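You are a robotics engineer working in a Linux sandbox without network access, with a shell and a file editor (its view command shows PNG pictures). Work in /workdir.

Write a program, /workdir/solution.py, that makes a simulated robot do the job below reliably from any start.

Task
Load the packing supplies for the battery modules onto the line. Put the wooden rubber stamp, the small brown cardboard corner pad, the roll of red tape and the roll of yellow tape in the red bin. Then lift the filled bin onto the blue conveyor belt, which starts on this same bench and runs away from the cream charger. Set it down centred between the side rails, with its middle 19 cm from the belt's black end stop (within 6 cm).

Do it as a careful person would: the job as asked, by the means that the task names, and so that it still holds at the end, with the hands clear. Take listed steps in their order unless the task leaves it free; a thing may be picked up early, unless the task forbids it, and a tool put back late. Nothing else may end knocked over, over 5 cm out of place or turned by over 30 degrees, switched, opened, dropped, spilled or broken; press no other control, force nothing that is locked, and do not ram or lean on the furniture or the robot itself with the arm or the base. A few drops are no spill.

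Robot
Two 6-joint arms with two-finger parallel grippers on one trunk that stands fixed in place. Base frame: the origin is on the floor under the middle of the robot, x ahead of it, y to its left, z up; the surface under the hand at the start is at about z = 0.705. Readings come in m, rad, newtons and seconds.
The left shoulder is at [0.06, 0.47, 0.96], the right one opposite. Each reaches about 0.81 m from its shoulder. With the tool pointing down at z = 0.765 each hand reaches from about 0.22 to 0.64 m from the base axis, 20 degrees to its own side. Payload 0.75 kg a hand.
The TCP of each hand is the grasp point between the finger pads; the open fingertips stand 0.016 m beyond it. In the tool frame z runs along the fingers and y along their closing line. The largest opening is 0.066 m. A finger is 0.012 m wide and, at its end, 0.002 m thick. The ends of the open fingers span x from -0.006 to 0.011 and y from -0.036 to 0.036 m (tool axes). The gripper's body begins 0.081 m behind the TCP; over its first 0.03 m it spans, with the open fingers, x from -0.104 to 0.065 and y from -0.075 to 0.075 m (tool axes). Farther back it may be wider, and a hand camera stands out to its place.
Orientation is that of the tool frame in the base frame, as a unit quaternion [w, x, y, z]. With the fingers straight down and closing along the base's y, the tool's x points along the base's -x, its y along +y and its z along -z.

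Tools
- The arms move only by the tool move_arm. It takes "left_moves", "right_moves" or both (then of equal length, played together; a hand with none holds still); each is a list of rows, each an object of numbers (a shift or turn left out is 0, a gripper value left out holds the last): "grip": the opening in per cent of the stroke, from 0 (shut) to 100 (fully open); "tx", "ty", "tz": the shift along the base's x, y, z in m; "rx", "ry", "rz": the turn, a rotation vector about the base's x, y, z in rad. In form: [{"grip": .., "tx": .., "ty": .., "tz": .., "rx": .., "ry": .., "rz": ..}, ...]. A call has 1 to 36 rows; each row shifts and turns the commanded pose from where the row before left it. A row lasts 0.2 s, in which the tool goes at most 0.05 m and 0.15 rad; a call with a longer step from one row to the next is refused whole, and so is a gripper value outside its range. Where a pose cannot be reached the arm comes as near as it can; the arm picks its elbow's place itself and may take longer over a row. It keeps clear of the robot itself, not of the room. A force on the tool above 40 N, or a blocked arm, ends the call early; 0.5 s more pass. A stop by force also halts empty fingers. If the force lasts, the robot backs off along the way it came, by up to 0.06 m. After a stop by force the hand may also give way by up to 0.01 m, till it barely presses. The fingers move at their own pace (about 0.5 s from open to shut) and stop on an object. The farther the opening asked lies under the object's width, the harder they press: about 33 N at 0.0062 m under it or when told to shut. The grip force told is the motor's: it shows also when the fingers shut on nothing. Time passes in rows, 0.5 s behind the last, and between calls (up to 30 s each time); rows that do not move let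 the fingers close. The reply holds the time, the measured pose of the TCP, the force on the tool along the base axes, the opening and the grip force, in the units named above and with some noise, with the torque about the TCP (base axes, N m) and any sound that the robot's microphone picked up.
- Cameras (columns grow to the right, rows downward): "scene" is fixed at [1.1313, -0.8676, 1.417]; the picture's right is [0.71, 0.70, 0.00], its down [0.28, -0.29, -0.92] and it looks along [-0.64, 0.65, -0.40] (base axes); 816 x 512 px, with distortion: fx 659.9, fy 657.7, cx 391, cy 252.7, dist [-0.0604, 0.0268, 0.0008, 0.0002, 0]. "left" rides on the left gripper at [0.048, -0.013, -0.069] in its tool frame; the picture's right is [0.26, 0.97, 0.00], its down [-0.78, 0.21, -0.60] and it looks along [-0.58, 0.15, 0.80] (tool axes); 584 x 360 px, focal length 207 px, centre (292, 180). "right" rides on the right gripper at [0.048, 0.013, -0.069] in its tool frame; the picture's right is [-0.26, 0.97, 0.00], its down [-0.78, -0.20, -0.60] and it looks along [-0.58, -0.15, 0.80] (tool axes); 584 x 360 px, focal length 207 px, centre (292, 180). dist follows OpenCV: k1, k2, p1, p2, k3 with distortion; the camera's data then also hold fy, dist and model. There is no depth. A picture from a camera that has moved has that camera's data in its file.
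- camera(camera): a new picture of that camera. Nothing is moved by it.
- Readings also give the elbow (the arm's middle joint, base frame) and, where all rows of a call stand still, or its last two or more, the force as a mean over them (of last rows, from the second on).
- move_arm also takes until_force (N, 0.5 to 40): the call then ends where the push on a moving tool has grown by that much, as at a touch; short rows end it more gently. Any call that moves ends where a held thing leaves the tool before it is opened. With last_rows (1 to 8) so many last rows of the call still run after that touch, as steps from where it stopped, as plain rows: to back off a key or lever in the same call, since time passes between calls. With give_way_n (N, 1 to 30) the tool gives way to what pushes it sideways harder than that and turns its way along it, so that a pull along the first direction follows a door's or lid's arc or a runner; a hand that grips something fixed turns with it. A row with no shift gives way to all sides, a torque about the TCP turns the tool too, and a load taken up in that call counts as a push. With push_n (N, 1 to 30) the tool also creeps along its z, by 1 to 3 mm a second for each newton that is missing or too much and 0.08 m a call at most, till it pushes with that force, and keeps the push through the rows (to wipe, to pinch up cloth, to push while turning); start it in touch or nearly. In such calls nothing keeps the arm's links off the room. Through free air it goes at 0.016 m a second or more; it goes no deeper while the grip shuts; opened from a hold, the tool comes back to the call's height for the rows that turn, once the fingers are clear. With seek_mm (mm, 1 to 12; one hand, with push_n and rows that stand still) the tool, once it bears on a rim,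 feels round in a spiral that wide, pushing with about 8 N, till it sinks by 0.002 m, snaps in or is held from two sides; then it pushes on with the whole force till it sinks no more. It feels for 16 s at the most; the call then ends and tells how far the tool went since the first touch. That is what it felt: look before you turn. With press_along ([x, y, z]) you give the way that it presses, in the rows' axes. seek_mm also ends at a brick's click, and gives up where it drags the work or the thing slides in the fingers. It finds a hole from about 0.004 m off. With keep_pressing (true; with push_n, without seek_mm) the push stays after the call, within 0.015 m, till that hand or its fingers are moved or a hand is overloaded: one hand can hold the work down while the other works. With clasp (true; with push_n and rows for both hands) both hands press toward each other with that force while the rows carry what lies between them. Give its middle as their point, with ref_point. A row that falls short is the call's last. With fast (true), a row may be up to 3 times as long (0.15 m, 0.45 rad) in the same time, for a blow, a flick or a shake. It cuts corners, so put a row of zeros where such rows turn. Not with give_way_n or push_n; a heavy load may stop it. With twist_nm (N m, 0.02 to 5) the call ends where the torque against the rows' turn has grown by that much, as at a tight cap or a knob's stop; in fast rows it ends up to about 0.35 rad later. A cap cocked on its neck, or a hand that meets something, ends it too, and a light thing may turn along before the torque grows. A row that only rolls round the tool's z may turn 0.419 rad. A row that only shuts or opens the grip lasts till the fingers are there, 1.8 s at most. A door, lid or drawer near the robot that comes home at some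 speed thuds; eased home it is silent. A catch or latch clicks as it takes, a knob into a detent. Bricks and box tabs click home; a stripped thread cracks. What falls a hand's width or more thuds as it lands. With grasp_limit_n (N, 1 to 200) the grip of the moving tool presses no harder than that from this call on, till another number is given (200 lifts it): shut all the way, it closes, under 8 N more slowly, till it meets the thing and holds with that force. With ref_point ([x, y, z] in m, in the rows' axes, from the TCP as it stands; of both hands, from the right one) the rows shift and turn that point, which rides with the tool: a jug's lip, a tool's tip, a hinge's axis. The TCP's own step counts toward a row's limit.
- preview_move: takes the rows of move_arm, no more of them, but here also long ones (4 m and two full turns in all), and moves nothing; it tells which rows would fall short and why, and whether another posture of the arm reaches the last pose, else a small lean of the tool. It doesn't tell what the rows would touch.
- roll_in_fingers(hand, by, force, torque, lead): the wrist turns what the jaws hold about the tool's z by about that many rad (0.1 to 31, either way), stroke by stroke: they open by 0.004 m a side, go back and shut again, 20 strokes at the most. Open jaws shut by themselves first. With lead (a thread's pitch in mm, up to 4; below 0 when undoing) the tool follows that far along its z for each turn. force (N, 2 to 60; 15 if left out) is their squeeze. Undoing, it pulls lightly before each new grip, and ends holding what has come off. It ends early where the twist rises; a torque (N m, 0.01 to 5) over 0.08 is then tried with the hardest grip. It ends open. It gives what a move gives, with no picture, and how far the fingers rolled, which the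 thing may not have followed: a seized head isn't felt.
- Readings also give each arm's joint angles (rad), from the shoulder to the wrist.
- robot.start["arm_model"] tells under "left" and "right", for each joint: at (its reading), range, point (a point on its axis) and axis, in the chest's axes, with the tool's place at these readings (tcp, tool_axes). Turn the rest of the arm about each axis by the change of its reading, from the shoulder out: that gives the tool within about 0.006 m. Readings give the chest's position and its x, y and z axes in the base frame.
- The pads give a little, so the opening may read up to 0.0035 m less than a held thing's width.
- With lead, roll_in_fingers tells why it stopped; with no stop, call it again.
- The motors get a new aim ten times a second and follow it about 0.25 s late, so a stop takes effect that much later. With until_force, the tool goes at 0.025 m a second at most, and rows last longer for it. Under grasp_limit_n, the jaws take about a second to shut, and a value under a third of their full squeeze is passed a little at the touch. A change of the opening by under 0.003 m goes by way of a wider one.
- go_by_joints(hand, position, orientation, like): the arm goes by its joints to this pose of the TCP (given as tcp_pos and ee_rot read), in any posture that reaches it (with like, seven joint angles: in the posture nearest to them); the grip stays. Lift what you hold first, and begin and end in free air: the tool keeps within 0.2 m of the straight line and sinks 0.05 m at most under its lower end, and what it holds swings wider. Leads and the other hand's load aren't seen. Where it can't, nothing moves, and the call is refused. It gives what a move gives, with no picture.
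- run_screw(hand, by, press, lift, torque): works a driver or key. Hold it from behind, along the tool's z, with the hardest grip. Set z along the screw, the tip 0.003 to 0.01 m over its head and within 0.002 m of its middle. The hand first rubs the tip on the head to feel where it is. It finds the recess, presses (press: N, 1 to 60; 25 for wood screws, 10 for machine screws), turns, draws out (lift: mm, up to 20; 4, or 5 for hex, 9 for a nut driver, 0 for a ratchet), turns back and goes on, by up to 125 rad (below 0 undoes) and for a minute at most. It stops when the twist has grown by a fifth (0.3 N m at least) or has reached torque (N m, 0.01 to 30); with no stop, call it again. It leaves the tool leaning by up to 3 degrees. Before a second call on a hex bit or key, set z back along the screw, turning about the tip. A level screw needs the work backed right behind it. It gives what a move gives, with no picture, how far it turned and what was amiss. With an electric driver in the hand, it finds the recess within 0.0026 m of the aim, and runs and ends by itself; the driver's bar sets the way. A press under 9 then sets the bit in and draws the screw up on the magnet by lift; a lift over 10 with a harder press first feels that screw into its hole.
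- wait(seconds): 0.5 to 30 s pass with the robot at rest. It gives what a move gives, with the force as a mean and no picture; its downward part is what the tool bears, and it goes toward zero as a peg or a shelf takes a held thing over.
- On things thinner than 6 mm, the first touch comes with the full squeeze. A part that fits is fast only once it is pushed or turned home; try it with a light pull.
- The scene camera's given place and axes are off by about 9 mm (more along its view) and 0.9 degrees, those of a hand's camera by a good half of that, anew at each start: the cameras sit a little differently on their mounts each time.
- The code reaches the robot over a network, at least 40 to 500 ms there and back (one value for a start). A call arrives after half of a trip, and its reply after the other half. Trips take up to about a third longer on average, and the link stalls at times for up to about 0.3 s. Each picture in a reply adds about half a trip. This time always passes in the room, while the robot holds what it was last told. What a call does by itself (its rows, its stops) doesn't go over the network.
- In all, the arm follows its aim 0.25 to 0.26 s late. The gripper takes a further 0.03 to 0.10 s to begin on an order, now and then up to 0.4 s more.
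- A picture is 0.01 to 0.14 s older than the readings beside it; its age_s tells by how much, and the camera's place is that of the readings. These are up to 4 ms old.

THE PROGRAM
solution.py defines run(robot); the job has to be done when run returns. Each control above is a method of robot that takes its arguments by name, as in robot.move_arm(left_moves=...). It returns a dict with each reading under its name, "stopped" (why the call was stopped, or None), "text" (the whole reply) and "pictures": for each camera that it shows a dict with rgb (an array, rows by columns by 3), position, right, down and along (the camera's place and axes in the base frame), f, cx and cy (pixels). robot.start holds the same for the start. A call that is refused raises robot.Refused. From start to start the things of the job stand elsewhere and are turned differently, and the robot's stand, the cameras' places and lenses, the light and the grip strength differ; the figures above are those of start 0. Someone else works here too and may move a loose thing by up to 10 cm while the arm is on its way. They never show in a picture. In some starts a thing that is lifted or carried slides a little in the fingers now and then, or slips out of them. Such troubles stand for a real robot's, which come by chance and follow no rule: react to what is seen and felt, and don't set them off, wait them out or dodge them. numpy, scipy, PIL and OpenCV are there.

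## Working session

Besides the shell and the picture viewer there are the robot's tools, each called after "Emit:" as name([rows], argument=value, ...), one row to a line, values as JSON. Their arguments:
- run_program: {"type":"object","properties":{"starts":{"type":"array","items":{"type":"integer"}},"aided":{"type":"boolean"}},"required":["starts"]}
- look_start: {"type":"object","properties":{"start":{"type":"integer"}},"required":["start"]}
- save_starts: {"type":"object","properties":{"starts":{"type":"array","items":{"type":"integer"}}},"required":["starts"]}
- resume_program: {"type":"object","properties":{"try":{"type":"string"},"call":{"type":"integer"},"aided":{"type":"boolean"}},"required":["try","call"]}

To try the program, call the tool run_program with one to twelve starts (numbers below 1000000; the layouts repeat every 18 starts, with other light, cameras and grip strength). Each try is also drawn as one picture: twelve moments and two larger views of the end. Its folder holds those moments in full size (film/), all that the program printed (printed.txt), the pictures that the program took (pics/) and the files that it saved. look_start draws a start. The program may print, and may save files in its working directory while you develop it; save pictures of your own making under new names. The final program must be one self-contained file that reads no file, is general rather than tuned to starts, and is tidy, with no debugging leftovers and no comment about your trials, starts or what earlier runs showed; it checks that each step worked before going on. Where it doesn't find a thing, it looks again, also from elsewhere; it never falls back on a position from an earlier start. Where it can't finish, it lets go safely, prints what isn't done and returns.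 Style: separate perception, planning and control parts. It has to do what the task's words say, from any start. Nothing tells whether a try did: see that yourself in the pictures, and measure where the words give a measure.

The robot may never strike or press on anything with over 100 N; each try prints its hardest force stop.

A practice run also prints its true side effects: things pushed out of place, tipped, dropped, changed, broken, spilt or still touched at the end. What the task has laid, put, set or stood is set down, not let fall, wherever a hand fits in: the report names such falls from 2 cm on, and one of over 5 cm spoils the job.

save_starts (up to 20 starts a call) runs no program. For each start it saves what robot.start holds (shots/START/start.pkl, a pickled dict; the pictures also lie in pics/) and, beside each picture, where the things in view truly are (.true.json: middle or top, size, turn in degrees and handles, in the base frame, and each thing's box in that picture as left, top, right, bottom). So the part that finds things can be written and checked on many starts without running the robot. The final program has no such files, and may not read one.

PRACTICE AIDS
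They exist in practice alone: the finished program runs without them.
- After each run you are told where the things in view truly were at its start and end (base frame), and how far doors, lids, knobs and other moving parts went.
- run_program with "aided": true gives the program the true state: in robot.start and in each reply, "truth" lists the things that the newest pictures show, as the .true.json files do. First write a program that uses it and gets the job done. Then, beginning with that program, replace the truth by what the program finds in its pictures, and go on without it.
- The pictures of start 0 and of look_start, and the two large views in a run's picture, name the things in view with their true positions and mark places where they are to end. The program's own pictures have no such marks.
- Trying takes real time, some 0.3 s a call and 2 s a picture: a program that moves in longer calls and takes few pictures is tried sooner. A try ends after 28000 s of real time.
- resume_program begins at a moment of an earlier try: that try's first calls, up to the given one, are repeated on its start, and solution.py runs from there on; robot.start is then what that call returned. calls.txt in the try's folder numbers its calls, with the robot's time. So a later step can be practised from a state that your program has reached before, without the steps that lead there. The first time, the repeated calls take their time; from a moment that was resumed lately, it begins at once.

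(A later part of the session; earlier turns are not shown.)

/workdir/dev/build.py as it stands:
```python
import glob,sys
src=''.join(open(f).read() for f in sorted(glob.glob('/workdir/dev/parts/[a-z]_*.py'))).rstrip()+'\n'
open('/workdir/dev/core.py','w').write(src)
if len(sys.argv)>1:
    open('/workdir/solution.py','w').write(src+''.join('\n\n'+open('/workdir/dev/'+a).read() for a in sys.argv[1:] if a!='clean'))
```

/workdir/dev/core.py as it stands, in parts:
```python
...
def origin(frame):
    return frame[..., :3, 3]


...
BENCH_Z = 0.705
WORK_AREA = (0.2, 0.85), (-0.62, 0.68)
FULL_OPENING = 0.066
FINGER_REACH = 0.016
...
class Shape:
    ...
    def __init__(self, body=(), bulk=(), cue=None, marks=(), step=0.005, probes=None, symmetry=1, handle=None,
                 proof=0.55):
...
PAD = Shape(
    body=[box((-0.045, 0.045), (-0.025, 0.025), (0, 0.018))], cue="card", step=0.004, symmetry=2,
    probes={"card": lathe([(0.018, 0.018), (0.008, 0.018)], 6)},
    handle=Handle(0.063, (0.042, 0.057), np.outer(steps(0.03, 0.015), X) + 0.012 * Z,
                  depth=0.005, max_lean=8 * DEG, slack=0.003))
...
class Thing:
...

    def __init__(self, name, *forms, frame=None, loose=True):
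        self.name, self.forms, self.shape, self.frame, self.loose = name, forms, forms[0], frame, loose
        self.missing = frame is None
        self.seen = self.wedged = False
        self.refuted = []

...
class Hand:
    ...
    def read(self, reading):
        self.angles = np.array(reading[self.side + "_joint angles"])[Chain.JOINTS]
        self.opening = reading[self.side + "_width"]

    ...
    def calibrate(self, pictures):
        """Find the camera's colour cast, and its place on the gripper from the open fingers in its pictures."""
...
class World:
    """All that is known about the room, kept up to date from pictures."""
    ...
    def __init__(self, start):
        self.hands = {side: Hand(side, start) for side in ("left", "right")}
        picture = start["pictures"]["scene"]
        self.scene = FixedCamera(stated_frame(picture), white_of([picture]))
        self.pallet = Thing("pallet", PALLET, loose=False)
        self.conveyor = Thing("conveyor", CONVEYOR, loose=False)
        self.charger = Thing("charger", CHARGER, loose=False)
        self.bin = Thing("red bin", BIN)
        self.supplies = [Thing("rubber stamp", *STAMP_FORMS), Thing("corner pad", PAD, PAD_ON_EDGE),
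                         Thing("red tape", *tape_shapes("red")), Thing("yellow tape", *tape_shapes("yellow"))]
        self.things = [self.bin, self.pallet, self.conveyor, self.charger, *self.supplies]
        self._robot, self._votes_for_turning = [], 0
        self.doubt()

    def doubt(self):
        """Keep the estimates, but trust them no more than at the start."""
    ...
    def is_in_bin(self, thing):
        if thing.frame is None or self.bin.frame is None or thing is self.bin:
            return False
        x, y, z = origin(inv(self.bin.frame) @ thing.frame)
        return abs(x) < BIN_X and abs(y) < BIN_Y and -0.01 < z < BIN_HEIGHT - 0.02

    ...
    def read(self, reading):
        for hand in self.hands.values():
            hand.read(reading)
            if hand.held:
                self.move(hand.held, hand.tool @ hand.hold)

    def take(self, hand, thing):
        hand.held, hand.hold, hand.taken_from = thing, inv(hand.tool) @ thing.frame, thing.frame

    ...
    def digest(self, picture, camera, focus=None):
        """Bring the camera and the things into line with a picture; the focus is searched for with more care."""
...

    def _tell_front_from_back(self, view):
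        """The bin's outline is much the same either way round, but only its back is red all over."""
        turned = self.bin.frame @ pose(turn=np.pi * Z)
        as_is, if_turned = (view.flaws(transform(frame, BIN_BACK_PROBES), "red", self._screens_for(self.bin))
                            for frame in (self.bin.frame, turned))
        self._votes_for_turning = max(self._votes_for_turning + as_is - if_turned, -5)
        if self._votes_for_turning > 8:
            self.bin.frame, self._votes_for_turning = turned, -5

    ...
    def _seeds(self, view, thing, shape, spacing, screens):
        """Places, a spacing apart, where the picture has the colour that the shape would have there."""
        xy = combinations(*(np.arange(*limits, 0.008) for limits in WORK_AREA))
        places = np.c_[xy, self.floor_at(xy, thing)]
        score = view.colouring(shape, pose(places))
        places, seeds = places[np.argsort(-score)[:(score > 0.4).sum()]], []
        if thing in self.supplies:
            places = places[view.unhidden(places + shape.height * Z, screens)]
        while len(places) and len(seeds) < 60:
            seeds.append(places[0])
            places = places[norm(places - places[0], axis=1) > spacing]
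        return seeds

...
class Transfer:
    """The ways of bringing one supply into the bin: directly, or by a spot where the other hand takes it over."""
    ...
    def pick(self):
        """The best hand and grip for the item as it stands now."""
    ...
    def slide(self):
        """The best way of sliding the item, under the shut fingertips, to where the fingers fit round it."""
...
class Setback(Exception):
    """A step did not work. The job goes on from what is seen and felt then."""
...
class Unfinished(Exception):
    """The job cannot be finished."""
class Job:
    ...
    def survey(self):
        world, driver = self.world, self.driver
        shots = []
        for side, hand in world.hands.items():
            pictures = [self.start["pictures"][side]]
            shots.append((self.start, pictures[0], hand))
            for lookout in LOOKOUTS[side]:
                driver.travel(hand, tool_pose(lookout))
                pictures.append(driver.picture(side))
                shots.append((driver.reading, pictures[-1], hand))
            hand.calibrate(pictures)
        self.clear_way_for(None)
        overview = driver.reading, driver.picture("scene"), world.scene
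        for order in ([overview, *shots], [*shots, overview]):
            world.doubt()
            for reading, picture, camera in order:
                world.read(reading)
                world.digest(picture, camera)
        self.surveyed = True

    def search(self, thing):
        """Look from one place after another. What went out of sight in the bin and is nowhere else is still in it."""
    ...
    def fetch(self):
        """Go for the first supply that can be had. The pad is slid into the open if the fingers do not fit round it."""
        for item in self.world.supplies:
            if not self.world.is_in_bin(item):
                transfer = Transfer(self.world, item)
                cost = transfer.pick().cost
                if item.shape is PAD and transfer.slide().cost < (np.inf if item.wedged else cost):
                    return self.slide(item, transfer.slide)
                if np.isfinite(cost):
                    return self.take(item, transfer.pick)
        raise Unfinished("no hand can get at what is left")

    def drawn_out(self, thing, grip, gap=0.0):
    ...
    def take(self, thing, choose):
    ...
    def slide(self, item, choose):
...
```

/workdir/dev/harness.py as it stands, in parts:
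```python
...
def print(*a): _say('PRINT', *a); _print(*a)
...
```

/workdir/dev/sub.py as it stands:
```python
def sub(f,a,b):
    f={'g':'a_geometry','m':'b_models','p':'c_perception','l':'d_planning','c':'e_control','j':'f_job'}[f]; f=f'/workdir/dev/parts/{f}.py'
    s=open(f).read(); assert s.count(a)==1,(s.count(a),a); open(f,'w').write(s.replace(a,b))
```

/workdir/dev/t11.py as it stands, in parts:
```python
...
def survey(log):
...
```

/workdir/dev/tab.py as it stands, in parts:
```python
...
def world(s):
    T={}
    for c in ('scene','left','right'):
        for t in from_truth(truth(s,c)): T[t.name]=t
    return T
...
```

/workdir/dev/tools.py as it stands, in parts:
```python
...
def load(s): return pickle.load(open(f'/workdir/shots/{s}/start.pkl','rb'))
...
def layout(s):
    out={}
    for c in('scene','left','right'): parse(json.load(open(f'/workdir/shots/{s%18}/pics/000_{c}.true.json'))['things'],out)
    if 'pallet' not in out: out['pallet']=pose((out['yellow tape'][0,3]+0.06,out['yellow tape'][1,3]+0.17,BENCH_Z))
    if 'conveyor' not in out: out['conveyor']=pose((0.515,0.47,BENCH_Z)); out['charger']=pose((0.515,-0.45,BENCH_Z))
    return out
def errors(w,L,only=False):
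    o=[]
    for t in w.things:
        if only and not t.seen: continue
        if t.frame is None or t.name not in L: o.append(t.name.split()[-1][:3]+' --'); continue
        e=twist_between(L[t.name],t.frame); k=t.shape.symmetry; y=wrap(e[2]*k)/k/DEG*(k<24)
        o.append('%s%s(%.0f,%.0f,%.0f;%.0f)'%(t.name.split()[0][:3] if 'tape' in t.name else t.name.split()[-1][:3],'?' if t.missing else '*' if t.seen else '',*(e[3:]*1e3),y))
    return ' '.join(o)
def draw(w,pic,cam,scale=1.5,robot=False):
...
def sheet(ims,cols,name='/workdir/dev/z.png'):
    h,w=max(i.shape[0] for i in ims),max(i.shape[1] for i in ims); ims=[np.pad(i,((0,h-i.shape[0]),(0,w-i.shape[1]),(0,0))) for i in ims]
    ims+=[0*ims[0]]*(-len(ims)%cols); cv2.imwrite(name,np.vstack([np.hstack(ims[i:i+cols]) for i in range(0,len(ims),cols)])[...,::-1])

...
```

```bash
cd /workdir/dev; export OMP_NUM_THREADS=1; head -60 ../runs/016_start31/trace.txt | cut -c1-170; cat > t23.py <<'E'
from t11 import *
log=pickle.load(open(f'/workdir/runs/016_start31/log.pkl','rb')); L=layout(31)
old=World.digest
ims=[]
def dg(w,p,c,f=None):
    r=old(w,p,c,f); print(getattr(c,'side','scene'),errors(w,L)); ims.append(draw(w,p,c,1.0)); return r
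World.digest=dg
w,i=survey(log)
print(origin(L['charger']),origin(w.charger.frame))
sheet(ims[:10],3)
E
python t23.py
```

```text
   [1] travel left (0.36,0.16,1.05,-20,0,0) err (2.9,-0.9,5.3) (-1.3,-0.0,-0.1) F (16,-17,8)
   [3] travel left (0.5,0.38,1.03,-90,0,0) err (-0.6,2.4,3.7) (-0.4,-0.4,-0.1) F (18,-5,8)
   [5] travel left (0.38,0.44,1.03,0,0,0) err (1.0,-0.5,-5.0) (-0.5,0.5,0.3) F (8,-1,7)
   [7] travel right (0.33,-0.2,1.03,0,0,0) err (2.3,-2.8,5.6) (0.8,-0.7,0.5) F (4,4,5)
   [9] travel right (0.42,-0.2,1,90,0,0) err (-1.2,1.2,-0.5) (-0.1,0.4,-0.4) F (4,3,6)
   [11] travel right (0.42,-0.36,0.98,90,0,0) err (0.7,0.6,4.5) (-0.0,-0.1,0.3) F (2,1,6)
   [13] travel right (0.34,-0.42,0.98,0,0,0) err (1.8,0.9,-2.0) (-0.1,-0.2,-0.5) F (4,2,5)
   [15] travel right (0.23,-0.51,1,-60,0,0) err (-1.3,1.0,-0.8) (0.1,0.0,-0.3) F (10,-5,4)
   [16] look scene : bin pal con? cha sta pad red yel
   [16] look left : bin con? sta red
   [16] look left : bin pal con? sta red
   [16] look left : bin pal con sta red
   [16] look left : bin con
   [16] look right : bin pal sta pad red yel
   [16] look right : bin pal sta pad red yel
   [16] look right : bin pal cha sta pad red yel
   [16] look right : bin pal cha sta pad red yel
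   [16] look right : sta red
   [16] look left : bin pal con sta red
   [16] look left : bin con sta red
   [16] look left : bin pal con sta red
   [16] look left : bin con
   [16] look right : bin pal sta pad red yel
   [16] look right : bin pal sta pad red yel
   [16] look right : bin pal cha sta pad red yel
   [16] look right : bin pal cha sta pad red yel
   [16] look right : sta red
   [16] look scene : bin pal con cha sta pad red yel
  plan_bin_grip 1s ('left', '3.5')
   [17] travel left (0.47,0.217,0.98,34.8,-5.05,0.0451) err (-0.5,-0.1,5.1) (0.6,-0.4,-0.8) F (4,-3,7)
   [18] grip left 0.050 -> 0.0502 0 N
   [19] look left red bin: bin pal con
  plan_bin_grip 4s ('left', '3.2')
   [20] approach left (0.469,0.215,0.925,36.1,-5.05,0.0587) err (1.9,-2.4,1.9) (-0.6,-0.2,0.5) F (4,-3,7)
   [21] look left red bin: bin con cha
   [22] approach left (0.47,0.214,0.912,36.1,-5.04,0.0607) err (-0.4,-0.6,-0.3) (0.2,-0.2,0.2) F (3,-1,5)
   [23] approach left (0.47,0.214,0.855,36.1,-5.04,0.0607) err (-0.4,0.6,-0.1) (0.0,0.2,-0.3) F (4,-3,6)
   [23] descend left (0.47,0.214,0.855,36.1,-5.04,0.0607) err (-0.4,0.6,-0.1) (0.0,0.2,-0.3) F (4,-3,6)
   [24] grip left 0.000 -> 0.0030 28 N
   [26] look scene red bin: bin pal con cha sta pad red yel
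      bin in hand tilt (2.7,-0.8) z 0.776 grip (-80,4,85)
   [28] look scene red bin: bin pal con cha sta pad red yel
      bin in hand tilt (-0.3,0.0) z 0.813 grip (-80,5,85)
   [30] look scene red bin: bin pal con cha sta pad red yel
      bin in hand tilt (0.4,0.3) z 0.811 grip (-79,5,86)
   [31] look left : 
   [32] approach left (0.506,0.281,0.875,-3.2,-6.18,-1.01) err (0.3,-0.6,1.1) (-0.0,-0.1,-0.2) F (5,-1,3)
   [33] look scene red bin: bin pal con cha sta pad red yel
      bin in hand tilt (0.2,-0.2) z 0.789 grip (-80,8,87)
   [34] approach left (0.508,0.282,0.871,-3.86,-6.39,-1.27) err (-0.1,1.1,-0.2) (0.2,0.1,-0.3) F (1,0,2)
   [35] approach left (0.508,0.282,0.854,-3.86,-6.39,-1.27) err (0.9,0.2,2.2) (-0.0,0.0,0.0) F (4,-1,4)
   [36] descend left (0.508,0.282,0.854,-3.86,-6.39,-1.27) err (0.1,-0.3,-0.2) (-0.3,-0.0,0.1) F (8,-1,9)
   [37] grip left 0.050 -> 0.0502 0 N
   [39] look scene red bin: bin pal con cha sta pad red yel
   [40] look left red bin: bin pal con yel
  pick rubber stamp left cost 3.5 gap 40 (3,2,63)
  pick rubber stamp left cost 3.5 gap 40 (3,2,63)
   [41] travel left (0.398,-0.0916,0.884,-69,-0.0222,-40) err (-2.2,-2.6,1.2) (-0.3,0.1,-0.9) F (2,-6,6)
   [42] grip left 0.056 -> 0.0562 0 N
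   [43] look left rubber stamp: sta red yel
scene bin*(-18,24,0;1) pal*(-17,18,-0;1) con -- cha*(-425,1062,-0;-3) sta*(-16,17,0;2) pad*(-18,50,-0;0) red*(-15,16,-0;-0) yel*(-15,19,-0;0)
left bin*(-8,16,0;1) pal(-8,12,-0;1) con -- cha(-413,1054,-0;-3) sta*(-6,11,0;2) pad(-9,43,-0;-0) red*(-7,10,-0;-0) yel(-6,13,-0;0)
left bin*(-2,14,1;1) pal*(-2,9,-0;0) con -- cha(-405,1053,-0;-3) sta*(-1,8,0;1) pad(-4,41,-0;-0) red*(-2,8,-0;-0) yel(-1,10,-0;0)
left bin*(2,10,1;1) pal*(2,11,-1;0) con*(6,4,-0;0) cha(-399,1047,-0;-3) sta*(1,7,0;1) pad(-2,40,-0;-0) red*(-0,7,-0;-0) yel(2,10,-0;0)
left bin*(-1,6,0;1) pal(-2,7,-2;1) con*(-5,1,0;1) cha(-405,1039,-0;-3) sta(-1,2,0;1) pad(-3,36,-0;-0) red(-2,2,0;-0) yel(-0,5,-0;0)
right bin*(-4,4,0;1) pal*(-3,5,-1;0) con(-5,-1,0;1) cha(-405,1040,-0;-3) sta*(-3,3,1;1) pad*(-6,35,-0;-0) red*(-3,2,0;-0) yel*(-3,3,-0;0)
right bin*(-4,4,0;1) pal*(-3,5,-1;0) con(-5,-1,0;1) cha(-405,1040,-0;-3) sta*(-4,3,1;1) pad*(-6,35,-0;-0) red*(-4,2,0;-0) yel*(-3,3,-0;0)
right bin*(-5,6,0;1) pal*(-3,5,-2;0) con(-5,-2,0;1) cha*(-404,1035,-0;-3) sta*(-5,3,1;1) pad*(-7,35,-0;0) red*(-4,1,0;-0) yel*(-4,3,0;0)
right bin*(-6,6,0;1) pal*(-3,4,-2;0) con(-5,-2,0;1) cha*(-405,1036,-0;-3) sta*(-5,2,1;1) pad*(-7,34,-1;0) red*(-4,-0,0;-0) yel*(-3,3,0;0)
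right bin(-5,6,0;1) pal(-3,5,-2;0) con(-5,-2,0;1) cha(-405,1037,0;-3) sta*(-5,2,1;1) pad(-7,35,-1;0) red*(-4,0,0;-0) yel(-3,3,0;0)
left bin*(-0,6,0;1) pal*(-14,-2,-2;-4) con*(4,10,0;1) cha(-405,1037,0;-3) sta*(2,3,1;3) pad(-7,35,-1;0) red*(3,1,0;-0) yel(-3,3,0;0)
left bin*(-5,6,-0;1) pal(-24,-4,-2;-5) con*(-9,8,1;0) cha(-405,1037,0;-3) sta*(-4,2,1;2) pad(-7,35,-1;0) red*(-4,0,0;-0) yel(-3,3,0;0)
left bin*(1,-2,-1;1) pal*(-15,-11,-2;-5) con*(-2,-4,2;0) cha(-405,1037,0;-3) sta*(-1,-6,1;1) pad(-7,35,-1;0) red*(-3,-9,0;-0) yel(-3,3,0;0)
left bin*(1,-1,-1;1) pal(-14,-10,-2;-4) con*(-4,-3,2;0) cha(-405,1037,0;-3) sta(1,-6,1;2) pad(-7,35,-1;0) red(-0,-9,0;-0) yel(-3,3,0;0)
right bin*(-3,-6,-1;0) pal*(-17,-14,-2;-4) con(-4,-9,2;-0) cha(-405,1037,0;-3) sta*(-15,-8,1;1) pad*(-28,20,-1;-4) red*(-26,-8,0;-0) yel*(-20,-14,0;0)
right bin*(-1,-4,-1;0) pal*(-12,-9,-2;-3) con(-5,-4,2;1) cha(-405,1037,0;-3) sta*(-8,-5,1;1) pad*(-20,25,-1;-3) red*(-16,-6,0;-0) yel*(-12,-10,0;0)
right bin*(0,-2,-1;-1) pal*(-10,-6,-2;-3) con(-5,-1,2;1) cha*(-424,1047,0;-2) sta*(-7,-3,1;0) pad*(-15,28,-1;-2) red*(-12,-5,0;-0) yel*(-8,-7,-0;-0)
right bin*(-1,-1,-1;-1) pal*(-10,-7,-2;-3) con(-5,-1,2;1) cha*(-424,1043,-0;-2) sta*(-8,-3,1;0) pad*(-16,28,-1;-2) red*(-12,-5,0;-0) yel*(-8,-7,-0;-0)
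right bin(-1,-1,-1;-1) pal(-9,-6,-2;-3) con(-5,-1,2;1) cha(-424,1043,-0;-2) sta*(-7,-3,1;-0) pad(-15,28,-1;-2) red*(-12,-4,0;-0) yel(-8,-7,-0;-0)
scene bin*(-4,-1,-1;-1) pal*(-10,-6,-2;-3) con*(-4,-2,2;1) cha*(-426,1041,-0;-2) sta*(-10,-5,1;-0) pad*(-15,28,-1;-0) red*(-12,-5,0;-0) yel*(-9,-6,0;-0)
[ 0.615 -0.4    0.705] [0.189 0.641 0.705]
```

View /workdir/dev/z.png

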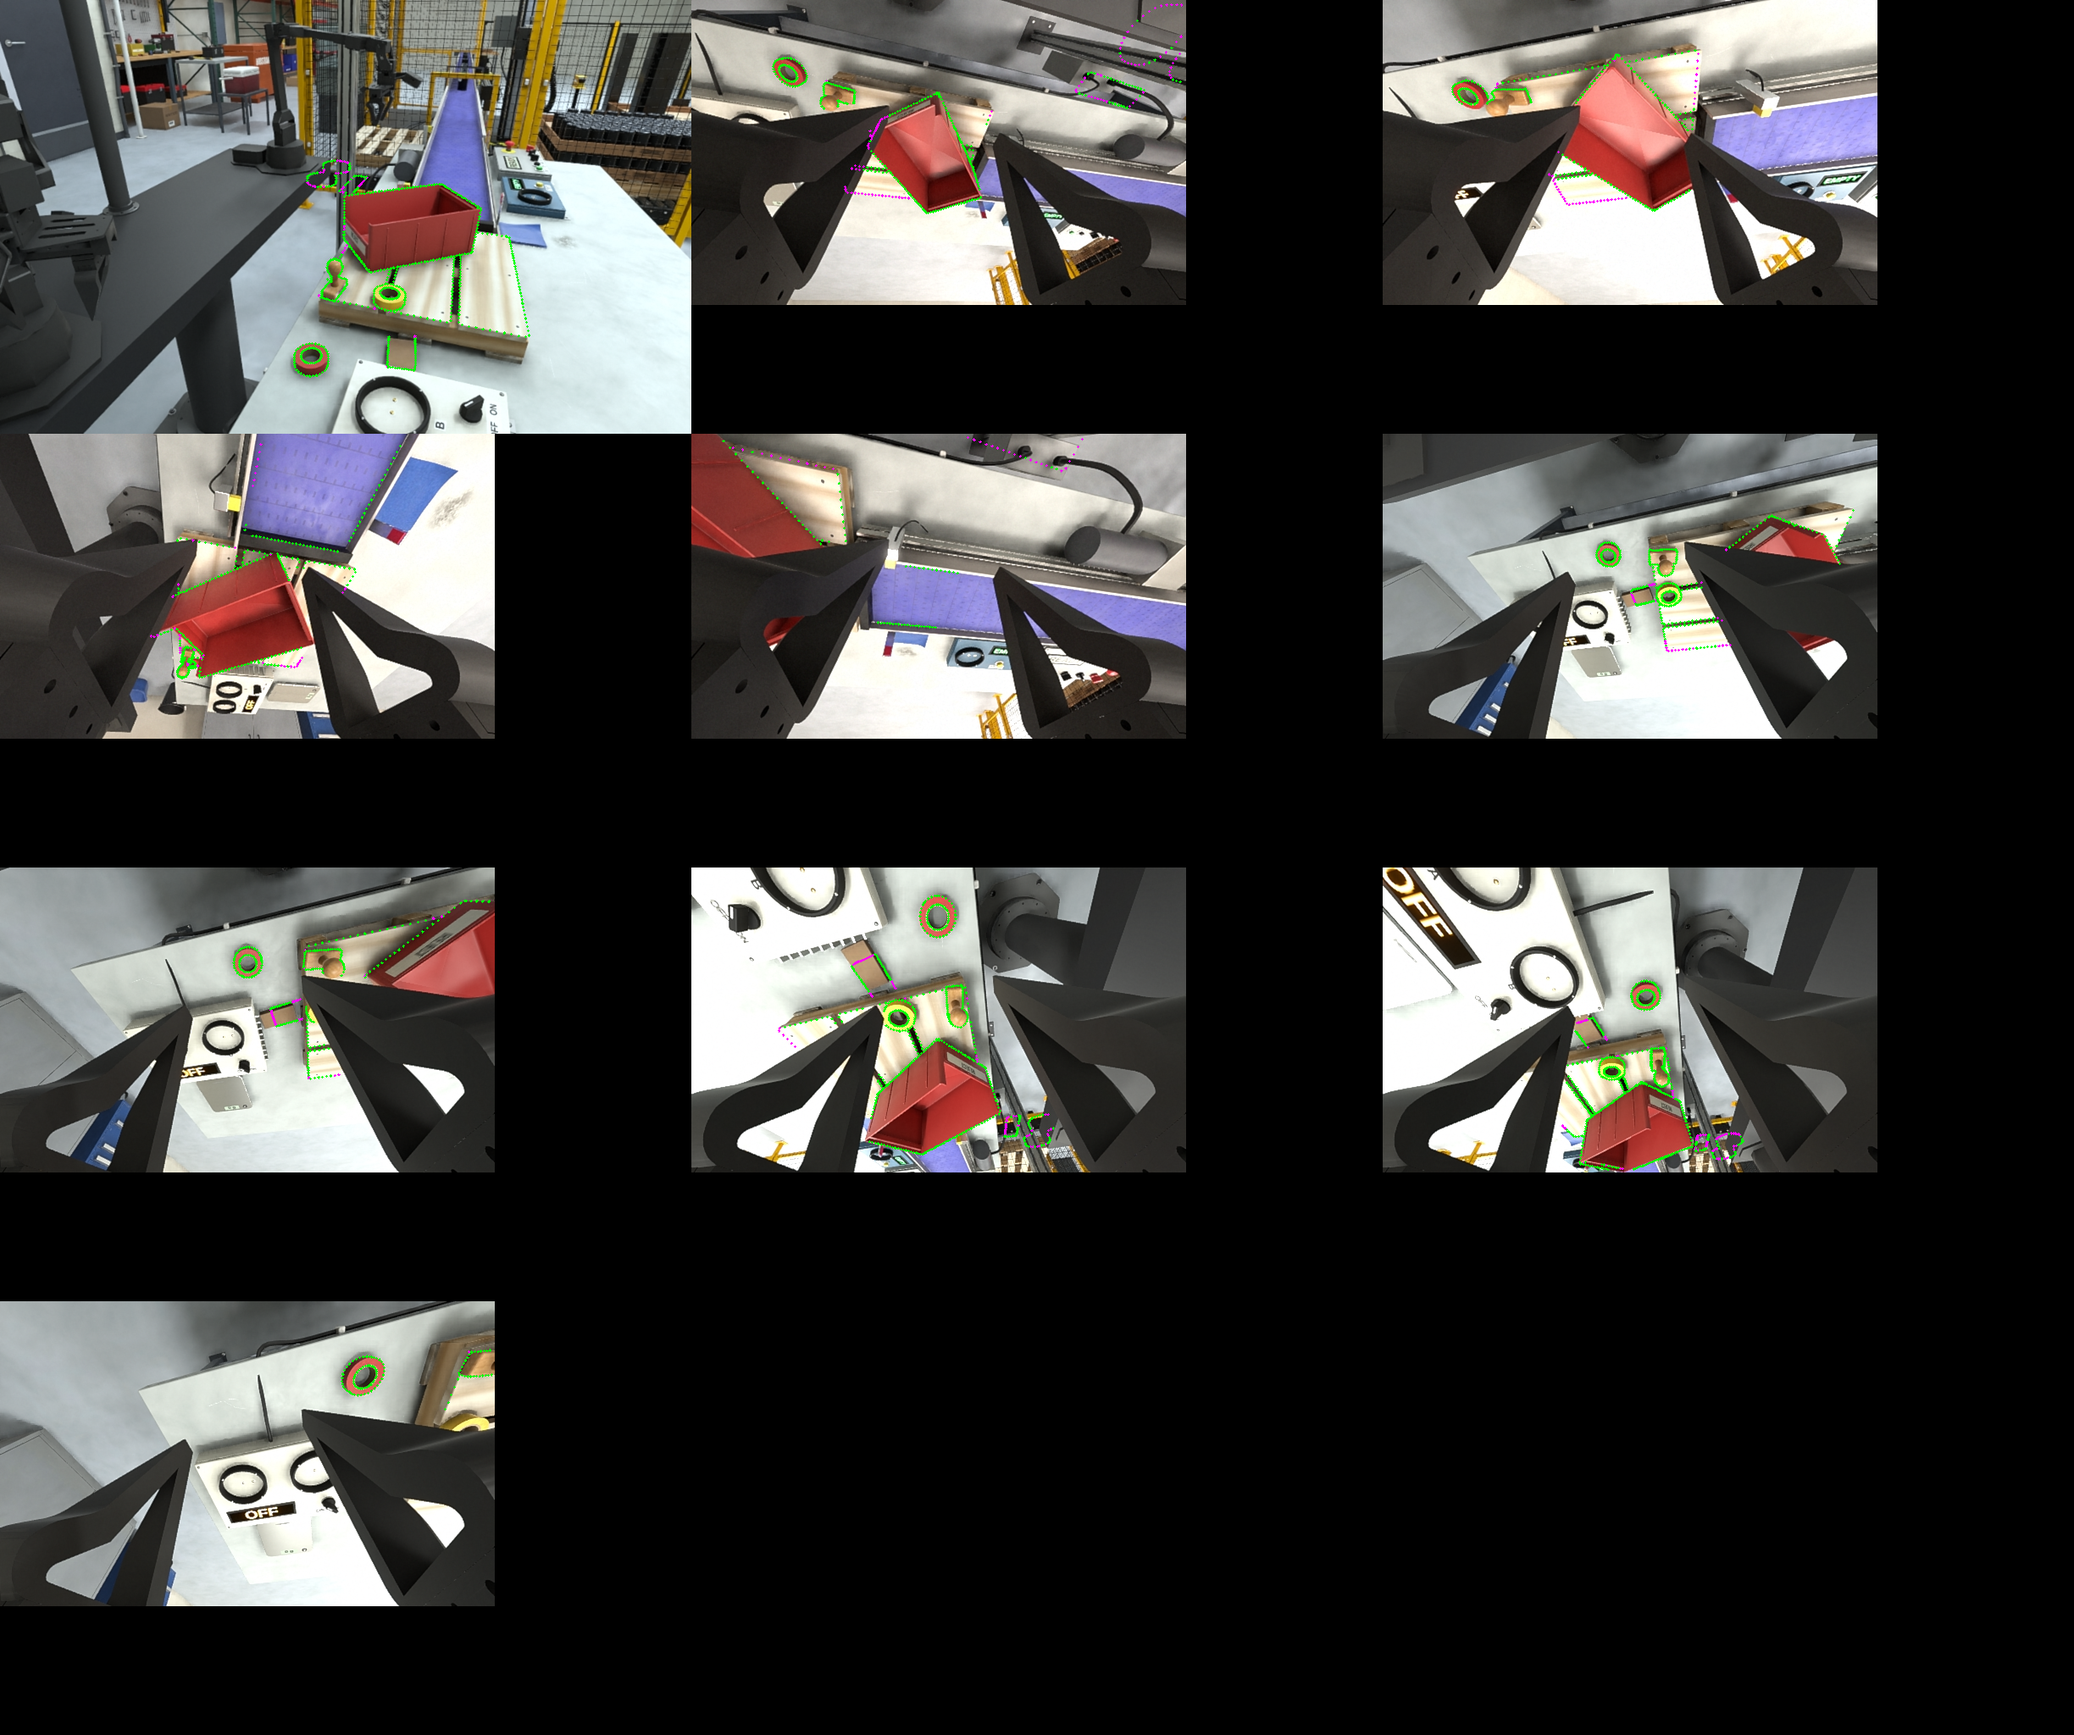

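```bash
cd /workdir/dev; export OMP_NUM_THREADS=1; ls ../runs/*/log.pkl | tr '\n' ' '; du -sh ../runs; grep -n "pad" ../runs/016_start31/trace.txt | grep -v "look" | head -20; cat sub.py; cat rp.py
```

```text
../runs/002_start3/log.pkl ../runs/003_start14/log.pkl ../runs/003_start20/log.pkl ../runs/003_start3/log.pkl ../runs/003_start9/log.pkl ../runs/004_start3/log.pkl ../runs/005_start14/log.pkl ../runs/005_start3/log.pkl ../runs/005_start9/log.pkl ../runs/006_start0/log.pkl ../runs/006_start1/log.pkl ../runs/006_start10/log.pkl ../runs/006_start11/log.pkl ../runs/006_start12/log.pkl ../runs/006_start13/log.pkl ../runs/006_start2/log.pkl ../runs/006_start4/log.pkl ../runs/006_start5/log.pkl ../runs/006_start6/log.pkl ../runs/006_start7/log.pkl ../runs/006_start8/log.pkl ../runs/007_start0/log.pkl ../runs/007_start5/log.pkl ../runs/008_start1/log.pkl ../runs/008_start11/log.pkl ../runs/008_start2/log.pkl ../runs/008_start3/log.pkl ../runs/008_start8/log.pkl ../runs/008_start9/log.pkl ../runs/009_start2/log.pkl ../runs/010_start15/log.pkl ../runs/010_start2/log.pkl ../runs/010_start9/log.pkl ../runs/011_start10/log.pkl ../runs/011_start12/log.pkl ../runs/011_start13/log.pkl ../runs/011_start14/log.pkl ../runs/011_start16/log.pkl ../runs/011_start17/log.pkl ../runs/011_start4/log.pkl ../runs/011_start6/log.pkl ../runs/011_start7/log.pkl ../runs/012_start16/log.pkl ../runs/013_start18/log.pkl ../runs/013_start19/log.pkl ../runs/013_start21/log.pkl ../runs/013_start22/log.pkl ../runs/013_start23/log.pkl ../runs/013_start24/log.pkl ../runs/014_start16/log.pkl ../runs/015_start16/log.pkl ../runs/016_start25/log.pkl ../runs/016_start26/log.pkl ../runs/016_start27/log.pkl ../runs/016_start28/log.pkl ../runs/016_start29/log.pkl ../runs/016_start30/log.pkl ../runs/016_start31/log.pkl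 ../runs/016_start32/log.pkl ../runs/016_start33/log.pkl 4.0G	../runs
78:  pick corner pad right cost 6.0 gap 12 (16,-0,23)
79:  slide corner pad right cost 9.5 [-0.02 -0.02  0.  ]
80:  pick corner pad right cost 6.0 gap 12 (16,-0,23)
85:  pick corner pad right cost 5.7 gap 12 (16,-0,23)
92:  place corner pad right cost 4.7 gap 14 (0.398,0.012,0.769)
96:  place corner pad right cost 4.2 gap 14 (0.399,0.013,0.769)
102:  pick corner pad left cost 1.8 gap 14 (1,-2,26)
103:  slide corner pad right cost 5.2 [-0.02  0.    0.  ]
104:  pick corner pad left cost 1.8 gap 14 (1,-2,26)
109:  pick corner pad left cost 1.4 gap 14 (1,-2,26)
116:  place corner pad left cost 0.8 gap 13 (0.556,0.192,0.774)
120:  place corner pad left cost 0.5 gap 13 (0.555,0.192,0.774)
def sub(f,a,b):
    f={'g':'a_geometry','m':'b_models','p':'c_perception','l':'d_planning','c':'e_control','j':'f_job'}[f]; f=f'/workdir/dev/parts/{f}.py'
    s=open(f).read(); assert s.count(a)==1,(s.count(a),a); open(f,'w').write(s.replace(a,b))
"""replay a run with the code that it ran; snapshot the world after given calls"""
import pickle,sys,copy,numpy as np,cv2
from tools import sheet,layout
class Done(BaseException): pass
class Fake:
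    class Refused(Exception): pass
    def __init__(s,log,stop): s.log=log; s.i=0; s.start=log[0][2]; s.stop=stop
    def __getattr__(s,n):
        def f(**k):
            s.i+=1
            if s.i>s.stop: raise Done()
            if s.log[s.i][0]!=n: print('DIVERGED at',s.i,n,s.log[s.i][0]); raise Done()
            return s.log[s.i][2]
        return f
def load(run,s,own=True):
    d=f'/workdir/runs/{int(run):03d}_start{s}/'; G={}
    exec(open(d+'solution.py').read() if own else open('/workdir/dev/core.py').read()+'\n'+open('/workdir/dev/harness.py').read(),G)
    G['_TRUE'].update(layout(s)); G['_print']=lambda *a:None
    return G,pickle.load(open(d+'log.pkl','rb'))
def overlay(G,w,pic,cam,things=None,box=None,scale=3,wire=()):
    v=G['View'](pic,cam); im=cv2.resize(pic['rgb'],None,fx=scale,fy=scale,interpolation=cv2.INTER_CUBIC); allq=[]
    for t in things or w.placed():
        e=v.outline(t,w._screens())[0]
        if not len(e.points): continue
        ok=v.match(e,3)[1]; allq.append(e.pixels)
        for p,o in zip(e.pixels,ok): cv2.circle(im,tuple(np.round(((p+.5)*scale-.5)*8).astype(int)),10,[(255,0,255),(0,255,0)][int(o)],-1,shift=3)
    for t in wire:
        q=v.project(G['transform'](t.frame,t.shape.creases[:,0]))
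        for p in q[v.holds(q)]: cv2.circle(im,tuple(np.round(((p+.5)*scale-.5)*8).astype(int)),8,(0,220,255),-1,shift=3)
    if box=='auto' and allq:
        q=np.vstack(allq); box=(*np.maximum(q.min(0)-25,0),*(q.max(0)+25))
    if box and box!='auto': x0,y0,x1,y1=(int(b*scale) for b in box); im=im[y0:y1,x0:x1]
    return im
def play(run,s,hooks,own=True):
    G,log=load(run,s,own); old=G['World'].digest
    def dig(w,pic,cam,focus=None):
        r=old(w,pic,cam,focus); i=len(G['_LOG'])-1
        if i in hooks: hooks[i](G,w,pic,cam)
        return r
    G['World'].digest=dig
    j=G['Job'](G['_Rob'](Fake(log,max(hooks))))
    try: j.do()
    except Done: pass
    return G,j,log
```

```bash
cd /workdir/dev; export OMP_NUM_THREADS=1; cp -r parts parts_v5; cp core.py core_before.py; python - <<'E'
from sub import sub
sub('m','''WORK_AREA = (0.2, 0.85), (-0.62, 0.68)
''','''# Limits of x and y within which things are sought. The belt runs off to the robot's left, away from the charger.
WORK_AREA = (0.2, 0.85), (-0.62, 0.68)
LEFT_PART, RIGHT_PART = ((0.3, 0.85), (0.1, 0.68)), ((0.3, 0.85), (-0.62, -0.1))
''')
sub('m','''    def __init__(self, name, *forms, frame=None, loose=True):
        self.name, self.forms, self.shape, self.frame, self.loose = name, forms, forms[0], frame, loose
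''','''    def __init__(self, name, *forms, frame=None, loose=True, area=WORK_AREA):
        self.name, self.forms, self.shape, self.frame = name, forms, forms[0], frame
        self.loose, self.area = loose, area
''')
sub('p','CONVEYOR, loose=False)','CONVEYOR, loose=False, area=LEFT_PART)')
sub('p','CHARGER, loose=False)','CHARGER, loose=False, area=RIGHT_PART)')
sub('p','for limits in WORK_AREA))','for limits in thing.area))')
sub('p','''        self.doubt()

    def doubt(self):''','''        self._doubt()

    def _doubt(self):''')
sub('p','''    def _tell_front_from_back(self, view):''','''    def digest_survey(self, shots, overview):
        """Make out the room from readings with their pictures and cameras; the overview is the newest of them.

        The supplies are sought a second time, when the cameras and all that may hide them are known.
        """
        for order in ([overview, *shots], [overview, *shots, overview]):
            self._doubt()
            for item in self.supplies:
                item.frame, item.missing = None, True
            for reading, picture, camera in order:
                self.read(reading)
                self.digest(picture, camera)

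    def _tell_front_from_back(self, view):''')
sub('j','''        overview = driver.reading, driver.picture("scene"), world.scene
        for order in ([overview, *shots], [*shots, overview]):
            world.doubt()
            for reading, picture, camera in order:
                world.read(reading)
                world.digest(picture, camera)
''','''        world.digest_survey(shots, (driver.reading, driver.picture("scene"), world.scene))
''')
sub('j','''        for item in self.world.supplies:
            if not self.world.is_in_bin(item):
                transfer = Transfer(self.world, item)
                cost = transfer.pick().cost
                if item.shape is PAD and transfer.slide().cost < (np.inf if item.wedged else cost):
                    return self.slide(item, transfer.slide)
                if np.isfinite(cost):
                    return self.take(item, transfer.pick)
        raise Unfinished("no hand can get at what is left")
''','''        waiting = [item for item in self.world.supplies if not self.world.is_in_bin(item)]
        for item in waiting:
            transfer = Transfer(self.world, item)
            cost = transfer.pick().cost
            if item.shape is PAD and transfer.slide().cost < (np.inf if item.wedged else cost):
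                return self.slide(item, transfer.slide)
            if np.isfinite(cost):
                return self.take(item, transfer.pick)
        for item in waiting:
            item.missing = True
        raise Setback("no hand can get at what is left, as it seems to lie")
''')
E
python build.py
cat > t24.py <<'E'
"""survey replay over all logs: python t24.py MODULE [runs...]"""
import sys,importlib,glob,re,pickle,time,numpy as np
from tools import layout,errors
C=importlib.import_module(sys.argv[1])
def survey(log):
    st=log[0][2]; w=C.World(st); shots=[]; pics={s:[st['pictures'][s]] for s in w.hands}; rd=st; seen=set()
    for i,(n,k,r) in enumerate(log[1:],1):
        if n=='move_arm': rd=r
        else:
            c=k['camera']
            if c=='scene': break
            if c not in seen: shots.append((st,pics[c][0],w.hands[c])); seen.add(c)
            pics[c].append(r['pictures'][c]); shots.append((rd,r['pictures'][c],w.hands[c]))
    if len(shots)<7: return None
    for s,h in w.hands.items(): h.calibrate(pics[s])
    ov=rd,r['pictures']['scene'],w.scene
    if hasattr(w,'digest_survey'): w.digest_survey(shots,ov)
    else:
        for order in([ov,*shots],[*shots,ov]):
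            w.doubt()
            for a,b,c in order: w.read(a); w.digest(b,c)
    return w
if __name__=='__main__':
  done=set()
  for f in sorted([g for a in (sys.argv[2:] or ['']) for g in glob.glob(f'/workdir/runs/{a}*/log.pkl')],reverse=True):
    run,s=map(int,re.search(r'(\d+)_start(\d+)',f).groups())
    if s in done or run in(12,14,15) or run<6: continue
    log=pickle.load(open(f,'rb')); t0=time.time(); w=survey(log)
    if w is None: continue
    done.add(s); print(run,s,errors(w,layout(s)),'%.0fs'%(time.time()-t0),flush=True)
E
(python t24.py core > s_new.txt 2>&1; python t24.py core_before > s_old.txt 2>&1) &
sleep 570; cat s_new.txt
```

```text
16 33 bin*(2,-7,-1;-1) pal*(4,-10,-2;-0) con*(4,-13,3;1) cha*(3,-14,0;-0) sta*(2,-9,-1;-0) pad*(3,-13,-1;-1) red*(-1,-11,-0;-0) yel*(3,-10,-1;0) 24s
16 32 bin*(1,2,1;1) pal*(2,1,-1;0) con*(-1,3,1;1) cha*(7,-1,0;0) sta*(3,-0,-0;-0) pad*(4,-1,-1;1) red*(4,-2,0;0) yel*(3,0,-0;-0) 18s
16 31 bin*(4,1,1;-1) pal*(5,1,-2;-1) con*(26,1,-0;-1) cha*(-1,-4,0;-1) sta*(0,1,-1;-0) pad*(1,-2,-1;-1) red*(-2,-1,-0;-0) yel*(2,1,-2;0) 19s
16 30 bin*(5,4,0;1) pal*(8,3,-1;1) con*(4,-5,3;1) cha*(16,-0,-0;1) sta*(9,1,-1;1) pad*(13,3,-1;1) red*(10,-1,-1;-0) yel*(9,2,-0;-0) 18s
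16 29 bin*(-4,5,0;1) pal*(-4,4,-1;0) con*(-6,2,2;0) cha*(-0,1,1;0) sta*(-4,2,-1;0) pad*(-3,2,-1;0) red*(-4,1,0;-0) yel*(-4,3,-1;0) 17s
16 28 bin*(3,2,0;1) pal*(4,1,-2;-0) con*(7,-0,2;-0) cha*(7,-2,-0;0) sta*(3,-0,-1;-1) pad*(5,-1,-1;-1) red*(4,-2,-0;-0) yel*(4,-0,-0;0) 17s
16 27 bin*(2,-0,0;-0) pal*(3,-2,-1;0) con*(5,-2,1;-0) cha*(5,-5,1;-0) sta*(2,-2,-0;-0) pad*(3,-4,-1;-0) red*(2,-3,-0;0) yel*(3,-2,-0;-0) 16s
16 26 bin*(0,3,-0;0) pal*(1,3,-2;0) con*(-2,1,2;0) cha*(7,0,-0;1) sta*(0,1,-0;-1) pad*(5,2,-0;1) red*(1,-2,-0;-0) yel*(1,1,-1;-0) 14s
16 25 bin*(-2,1,1;0) pal*(-1,1,-0;0) con*(-4,1,1;0) cha*(4,-1,1;0) sta*(-0,-1,-1;1) pad*(1,-0,-1;1) red*(2,-2,-0;0) yel*(-0,-0,0;0) 15s
13 24 bin*(0,2,1;0) pal*(3,1,-1;1) con*(-6,3,-0;1) cha*(7,-2,0;1) sta*(2,-0,-0;0) pad*(6,0,-0;1) red*(4,-3,-0;-0) yel*(3,0,0;0) 14s
13 23 bin*(8,2,1;0) pal*(9,2,-1;-0) con*(9,3,0;-0) cha*(7,-0,1;-0) sta*(8,2,-0;0) pad*(9,-1,0;-0) red*(7,1,-0;0) yel*(8,1,0;-0) 14s
13 22 bin*(2,6,-0;1) pal*(4,4,-1;1) con*(-4,6,1;1) cha*(14,1,-0;1) sta*(2,2,-0;1) pad*(8,2,-1;1) red*(8,-2,0;-0) yel*(6,3,-0;0) 17s
13 21 bin*(-1,6,1;1) pal*(4,5,0;1) con*(-3,7,0;1) cha*(7,2,0;1) sta*(2,3,-0;22) pad*(5,4,-0;0) red*(4,1,-0;-0) yel*(3,4,0;0) 15s
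13 19 bin*(8,-1,-1;-1) pal*(9,-5,-2;0) con*(12,-9,3;-0) cha*(10,-8,1;-0) sta*(7,-5,-1;-1) pad*(10,-8,-1;-0) red*(7,-7,-1;0) yel*(8,-5,-1;0) 16s
13 18 bin*(-5,4,0;1) pal*(-3,1,-1;1) con*(-6,4,1;1) cha*(3,-2,0;1) sta*(-3,-1,-0;1) pad*(-1,-0,-1;1) red*(0,-5,1;0) yel*(-2,0,-0;-0) 26s
11 7 bin*(-1,-1,0;0) pal*(-0,-0,-2;0) con*(-26,-1,1;1) cha*(6,-5,0;0) sta*(-0,-4,-1;1) pad*(1,-4,-1;1) red*(1,-7,0;0) yel*(1,-2,-1;-0) 22s
11 6 bin*(2,1,1;-0) pal*(3,2,-0;0) con*(-3,1,-0;0) cha*(7,-2,0;0) sta*(3,-0,-1;1) pad*(6,1,-0;1) red*(4,-2,0;-0) yel*(4,1,0;0) 16s
11 4 bin*(4,11,0;1) pal*(4,9,-1;2) con*(-9,8,1;1) cha*(17,5,1;1) sta*(5,6,-1;2) pad*(10,6,-1;1) red*(11,1,0;-0) yel*(8,8,-1;0) 19s
11 17 bin*(3,-5,1;-0) pal*(3,-6,-1;0) con*(2,-7,1;0) cha*(8,-8,0;0) sta*(4,-7,-1;1) pad*(7,-6,-0;0) red*(4,-9,0;0) yel*(4,-7,-0;0) 17s
11 16 bin*(2,4,-1;1) pal*(2,3,-3;1) con*(-1,1,3;1) cha*(10,0,0;1) sta*(4,2,-2;0) pad*(5,0,-1;1) red*(6,-0,-0;0) yel*(5,3,-2;-0) 19s
11 14 bin*(2,1,1;0) pal*(2,2,-1;0) con*(-1,2,1;1) cha*(8,0,-0;0) sta*(4,1,-1;1) pad*(5,1,-1;1) red*(5,-1,-0;0) yel*(4,1,-0;-0) 16s
11 13 bin*(-0,2,-0;-0) pal*(1,1,-2;-1) con*(7,-2,2;-1) cha*(-0,-2,-0;-0) sta*(-2,2,-1;-1) pad*(-1,-1,-1;-1) red*(-3,-0,-0;-0) yel*(-1,0,-1;0) 16s
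11 12 bin*(5,4,-1;0) pal*(9,3,-1;1) con*(6,-0,3;1) cha*(16,-0,0;1) sta*(8,1,-1;0) pad*(12,2,-1;1) red*(10,-3,-0;0) yel*(9,2,-1;0) 15s
11 10 bin*(-2,-5,1;1) pal*(-2,-6,-2;0) con*(-0,-7,1;0) cha*(2,-8,0;0) sta*(-1,-7,0;-1) pad*(0,-7,-1;-1) red*(-1,-9,-0;-0) yel*(-1,-7,-0;0) 17s
10 9 bin*(12,-3,0;-1) pal*(12,-7,-1;-1) con*(39,-12,1;-2) cha*(0,-12,1;-2) sta*(7,-3,-1;-1) pad*(5,-8,-1;-2) red*(5,-4,-0;0) yel*(8,-6,-0;-0) 19s
10 2 bin*(-4,-9,0;0) pal*(-2,-10,-1;1) con*(-0,-15,2;0) cha*(2,-13,1;0) sta*(-2,-12,-1;2) pad*(-0,-14,-0;1) red*(-2,-13,-0;0) yel*(-2,-11,-1;0) 15s
10 15 bin*(-3,-5,1;-0) pal*(-2,-5,-2;-0) con*(0,-5,1;-0) cha*(-2,-9,0;-0) sta*(-4,-6,-0;-1) pad*(-2,-7,-1;1) red*(-6,-8,0;-0) yel*(-3,-6,-1;-0) 17s
8 8 bin*(3,-1,-0;1) pal*(4,-1,-1;0) con*(2,-2,2;0) cha*(10,-3,0;0) sta*(3,-3,-0;-1) pad*(7,0,-0;1) red*(5,-5,-0;-0) yel*(4,-2,-0;0) 18s
8 3 bin*(-0,5,1;1) pal*(3,4,0;1) con*(-3,5,0;1) cha*(8,1,1;1) sta*(3,2,-1;0) pad*(6,3,-0;1) red*(5,-1,0;0) yel*(4,3,0;0) 16s
8 11 bin*(1,0,0;0) pal*(1,-2,-1;-0) con*(-2,-3,2;-0) cha*(1,-4,-1;-0) sta*(-0,-2,-1;1) pad*(1,-3,-1;-0) red*(-1,-3,-0;-0) yel*(1,-2,-1;0) 17s
8 1 bin*(4,-3,0;-0) pal*(5,-2,-1;0) con*(7,-4,2;-0) cha*(9,-5,0;0) sta*(5,-4,-1;-2) pad*(8,-2,-0;-0) red*(6,-5,-0;0) yel*(5,-4,-0;0) 16s
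7 5 bin*(7,2,1;0) pal*(8,2,-0;-0) con*(6,3,0;-0) cha*(6,-0,1;-0) sta*(7,2,-0;-0) pad*(8,-1,0;-0) red*(6,1,-0;0) yel*(7,0,1;0) 15s
```

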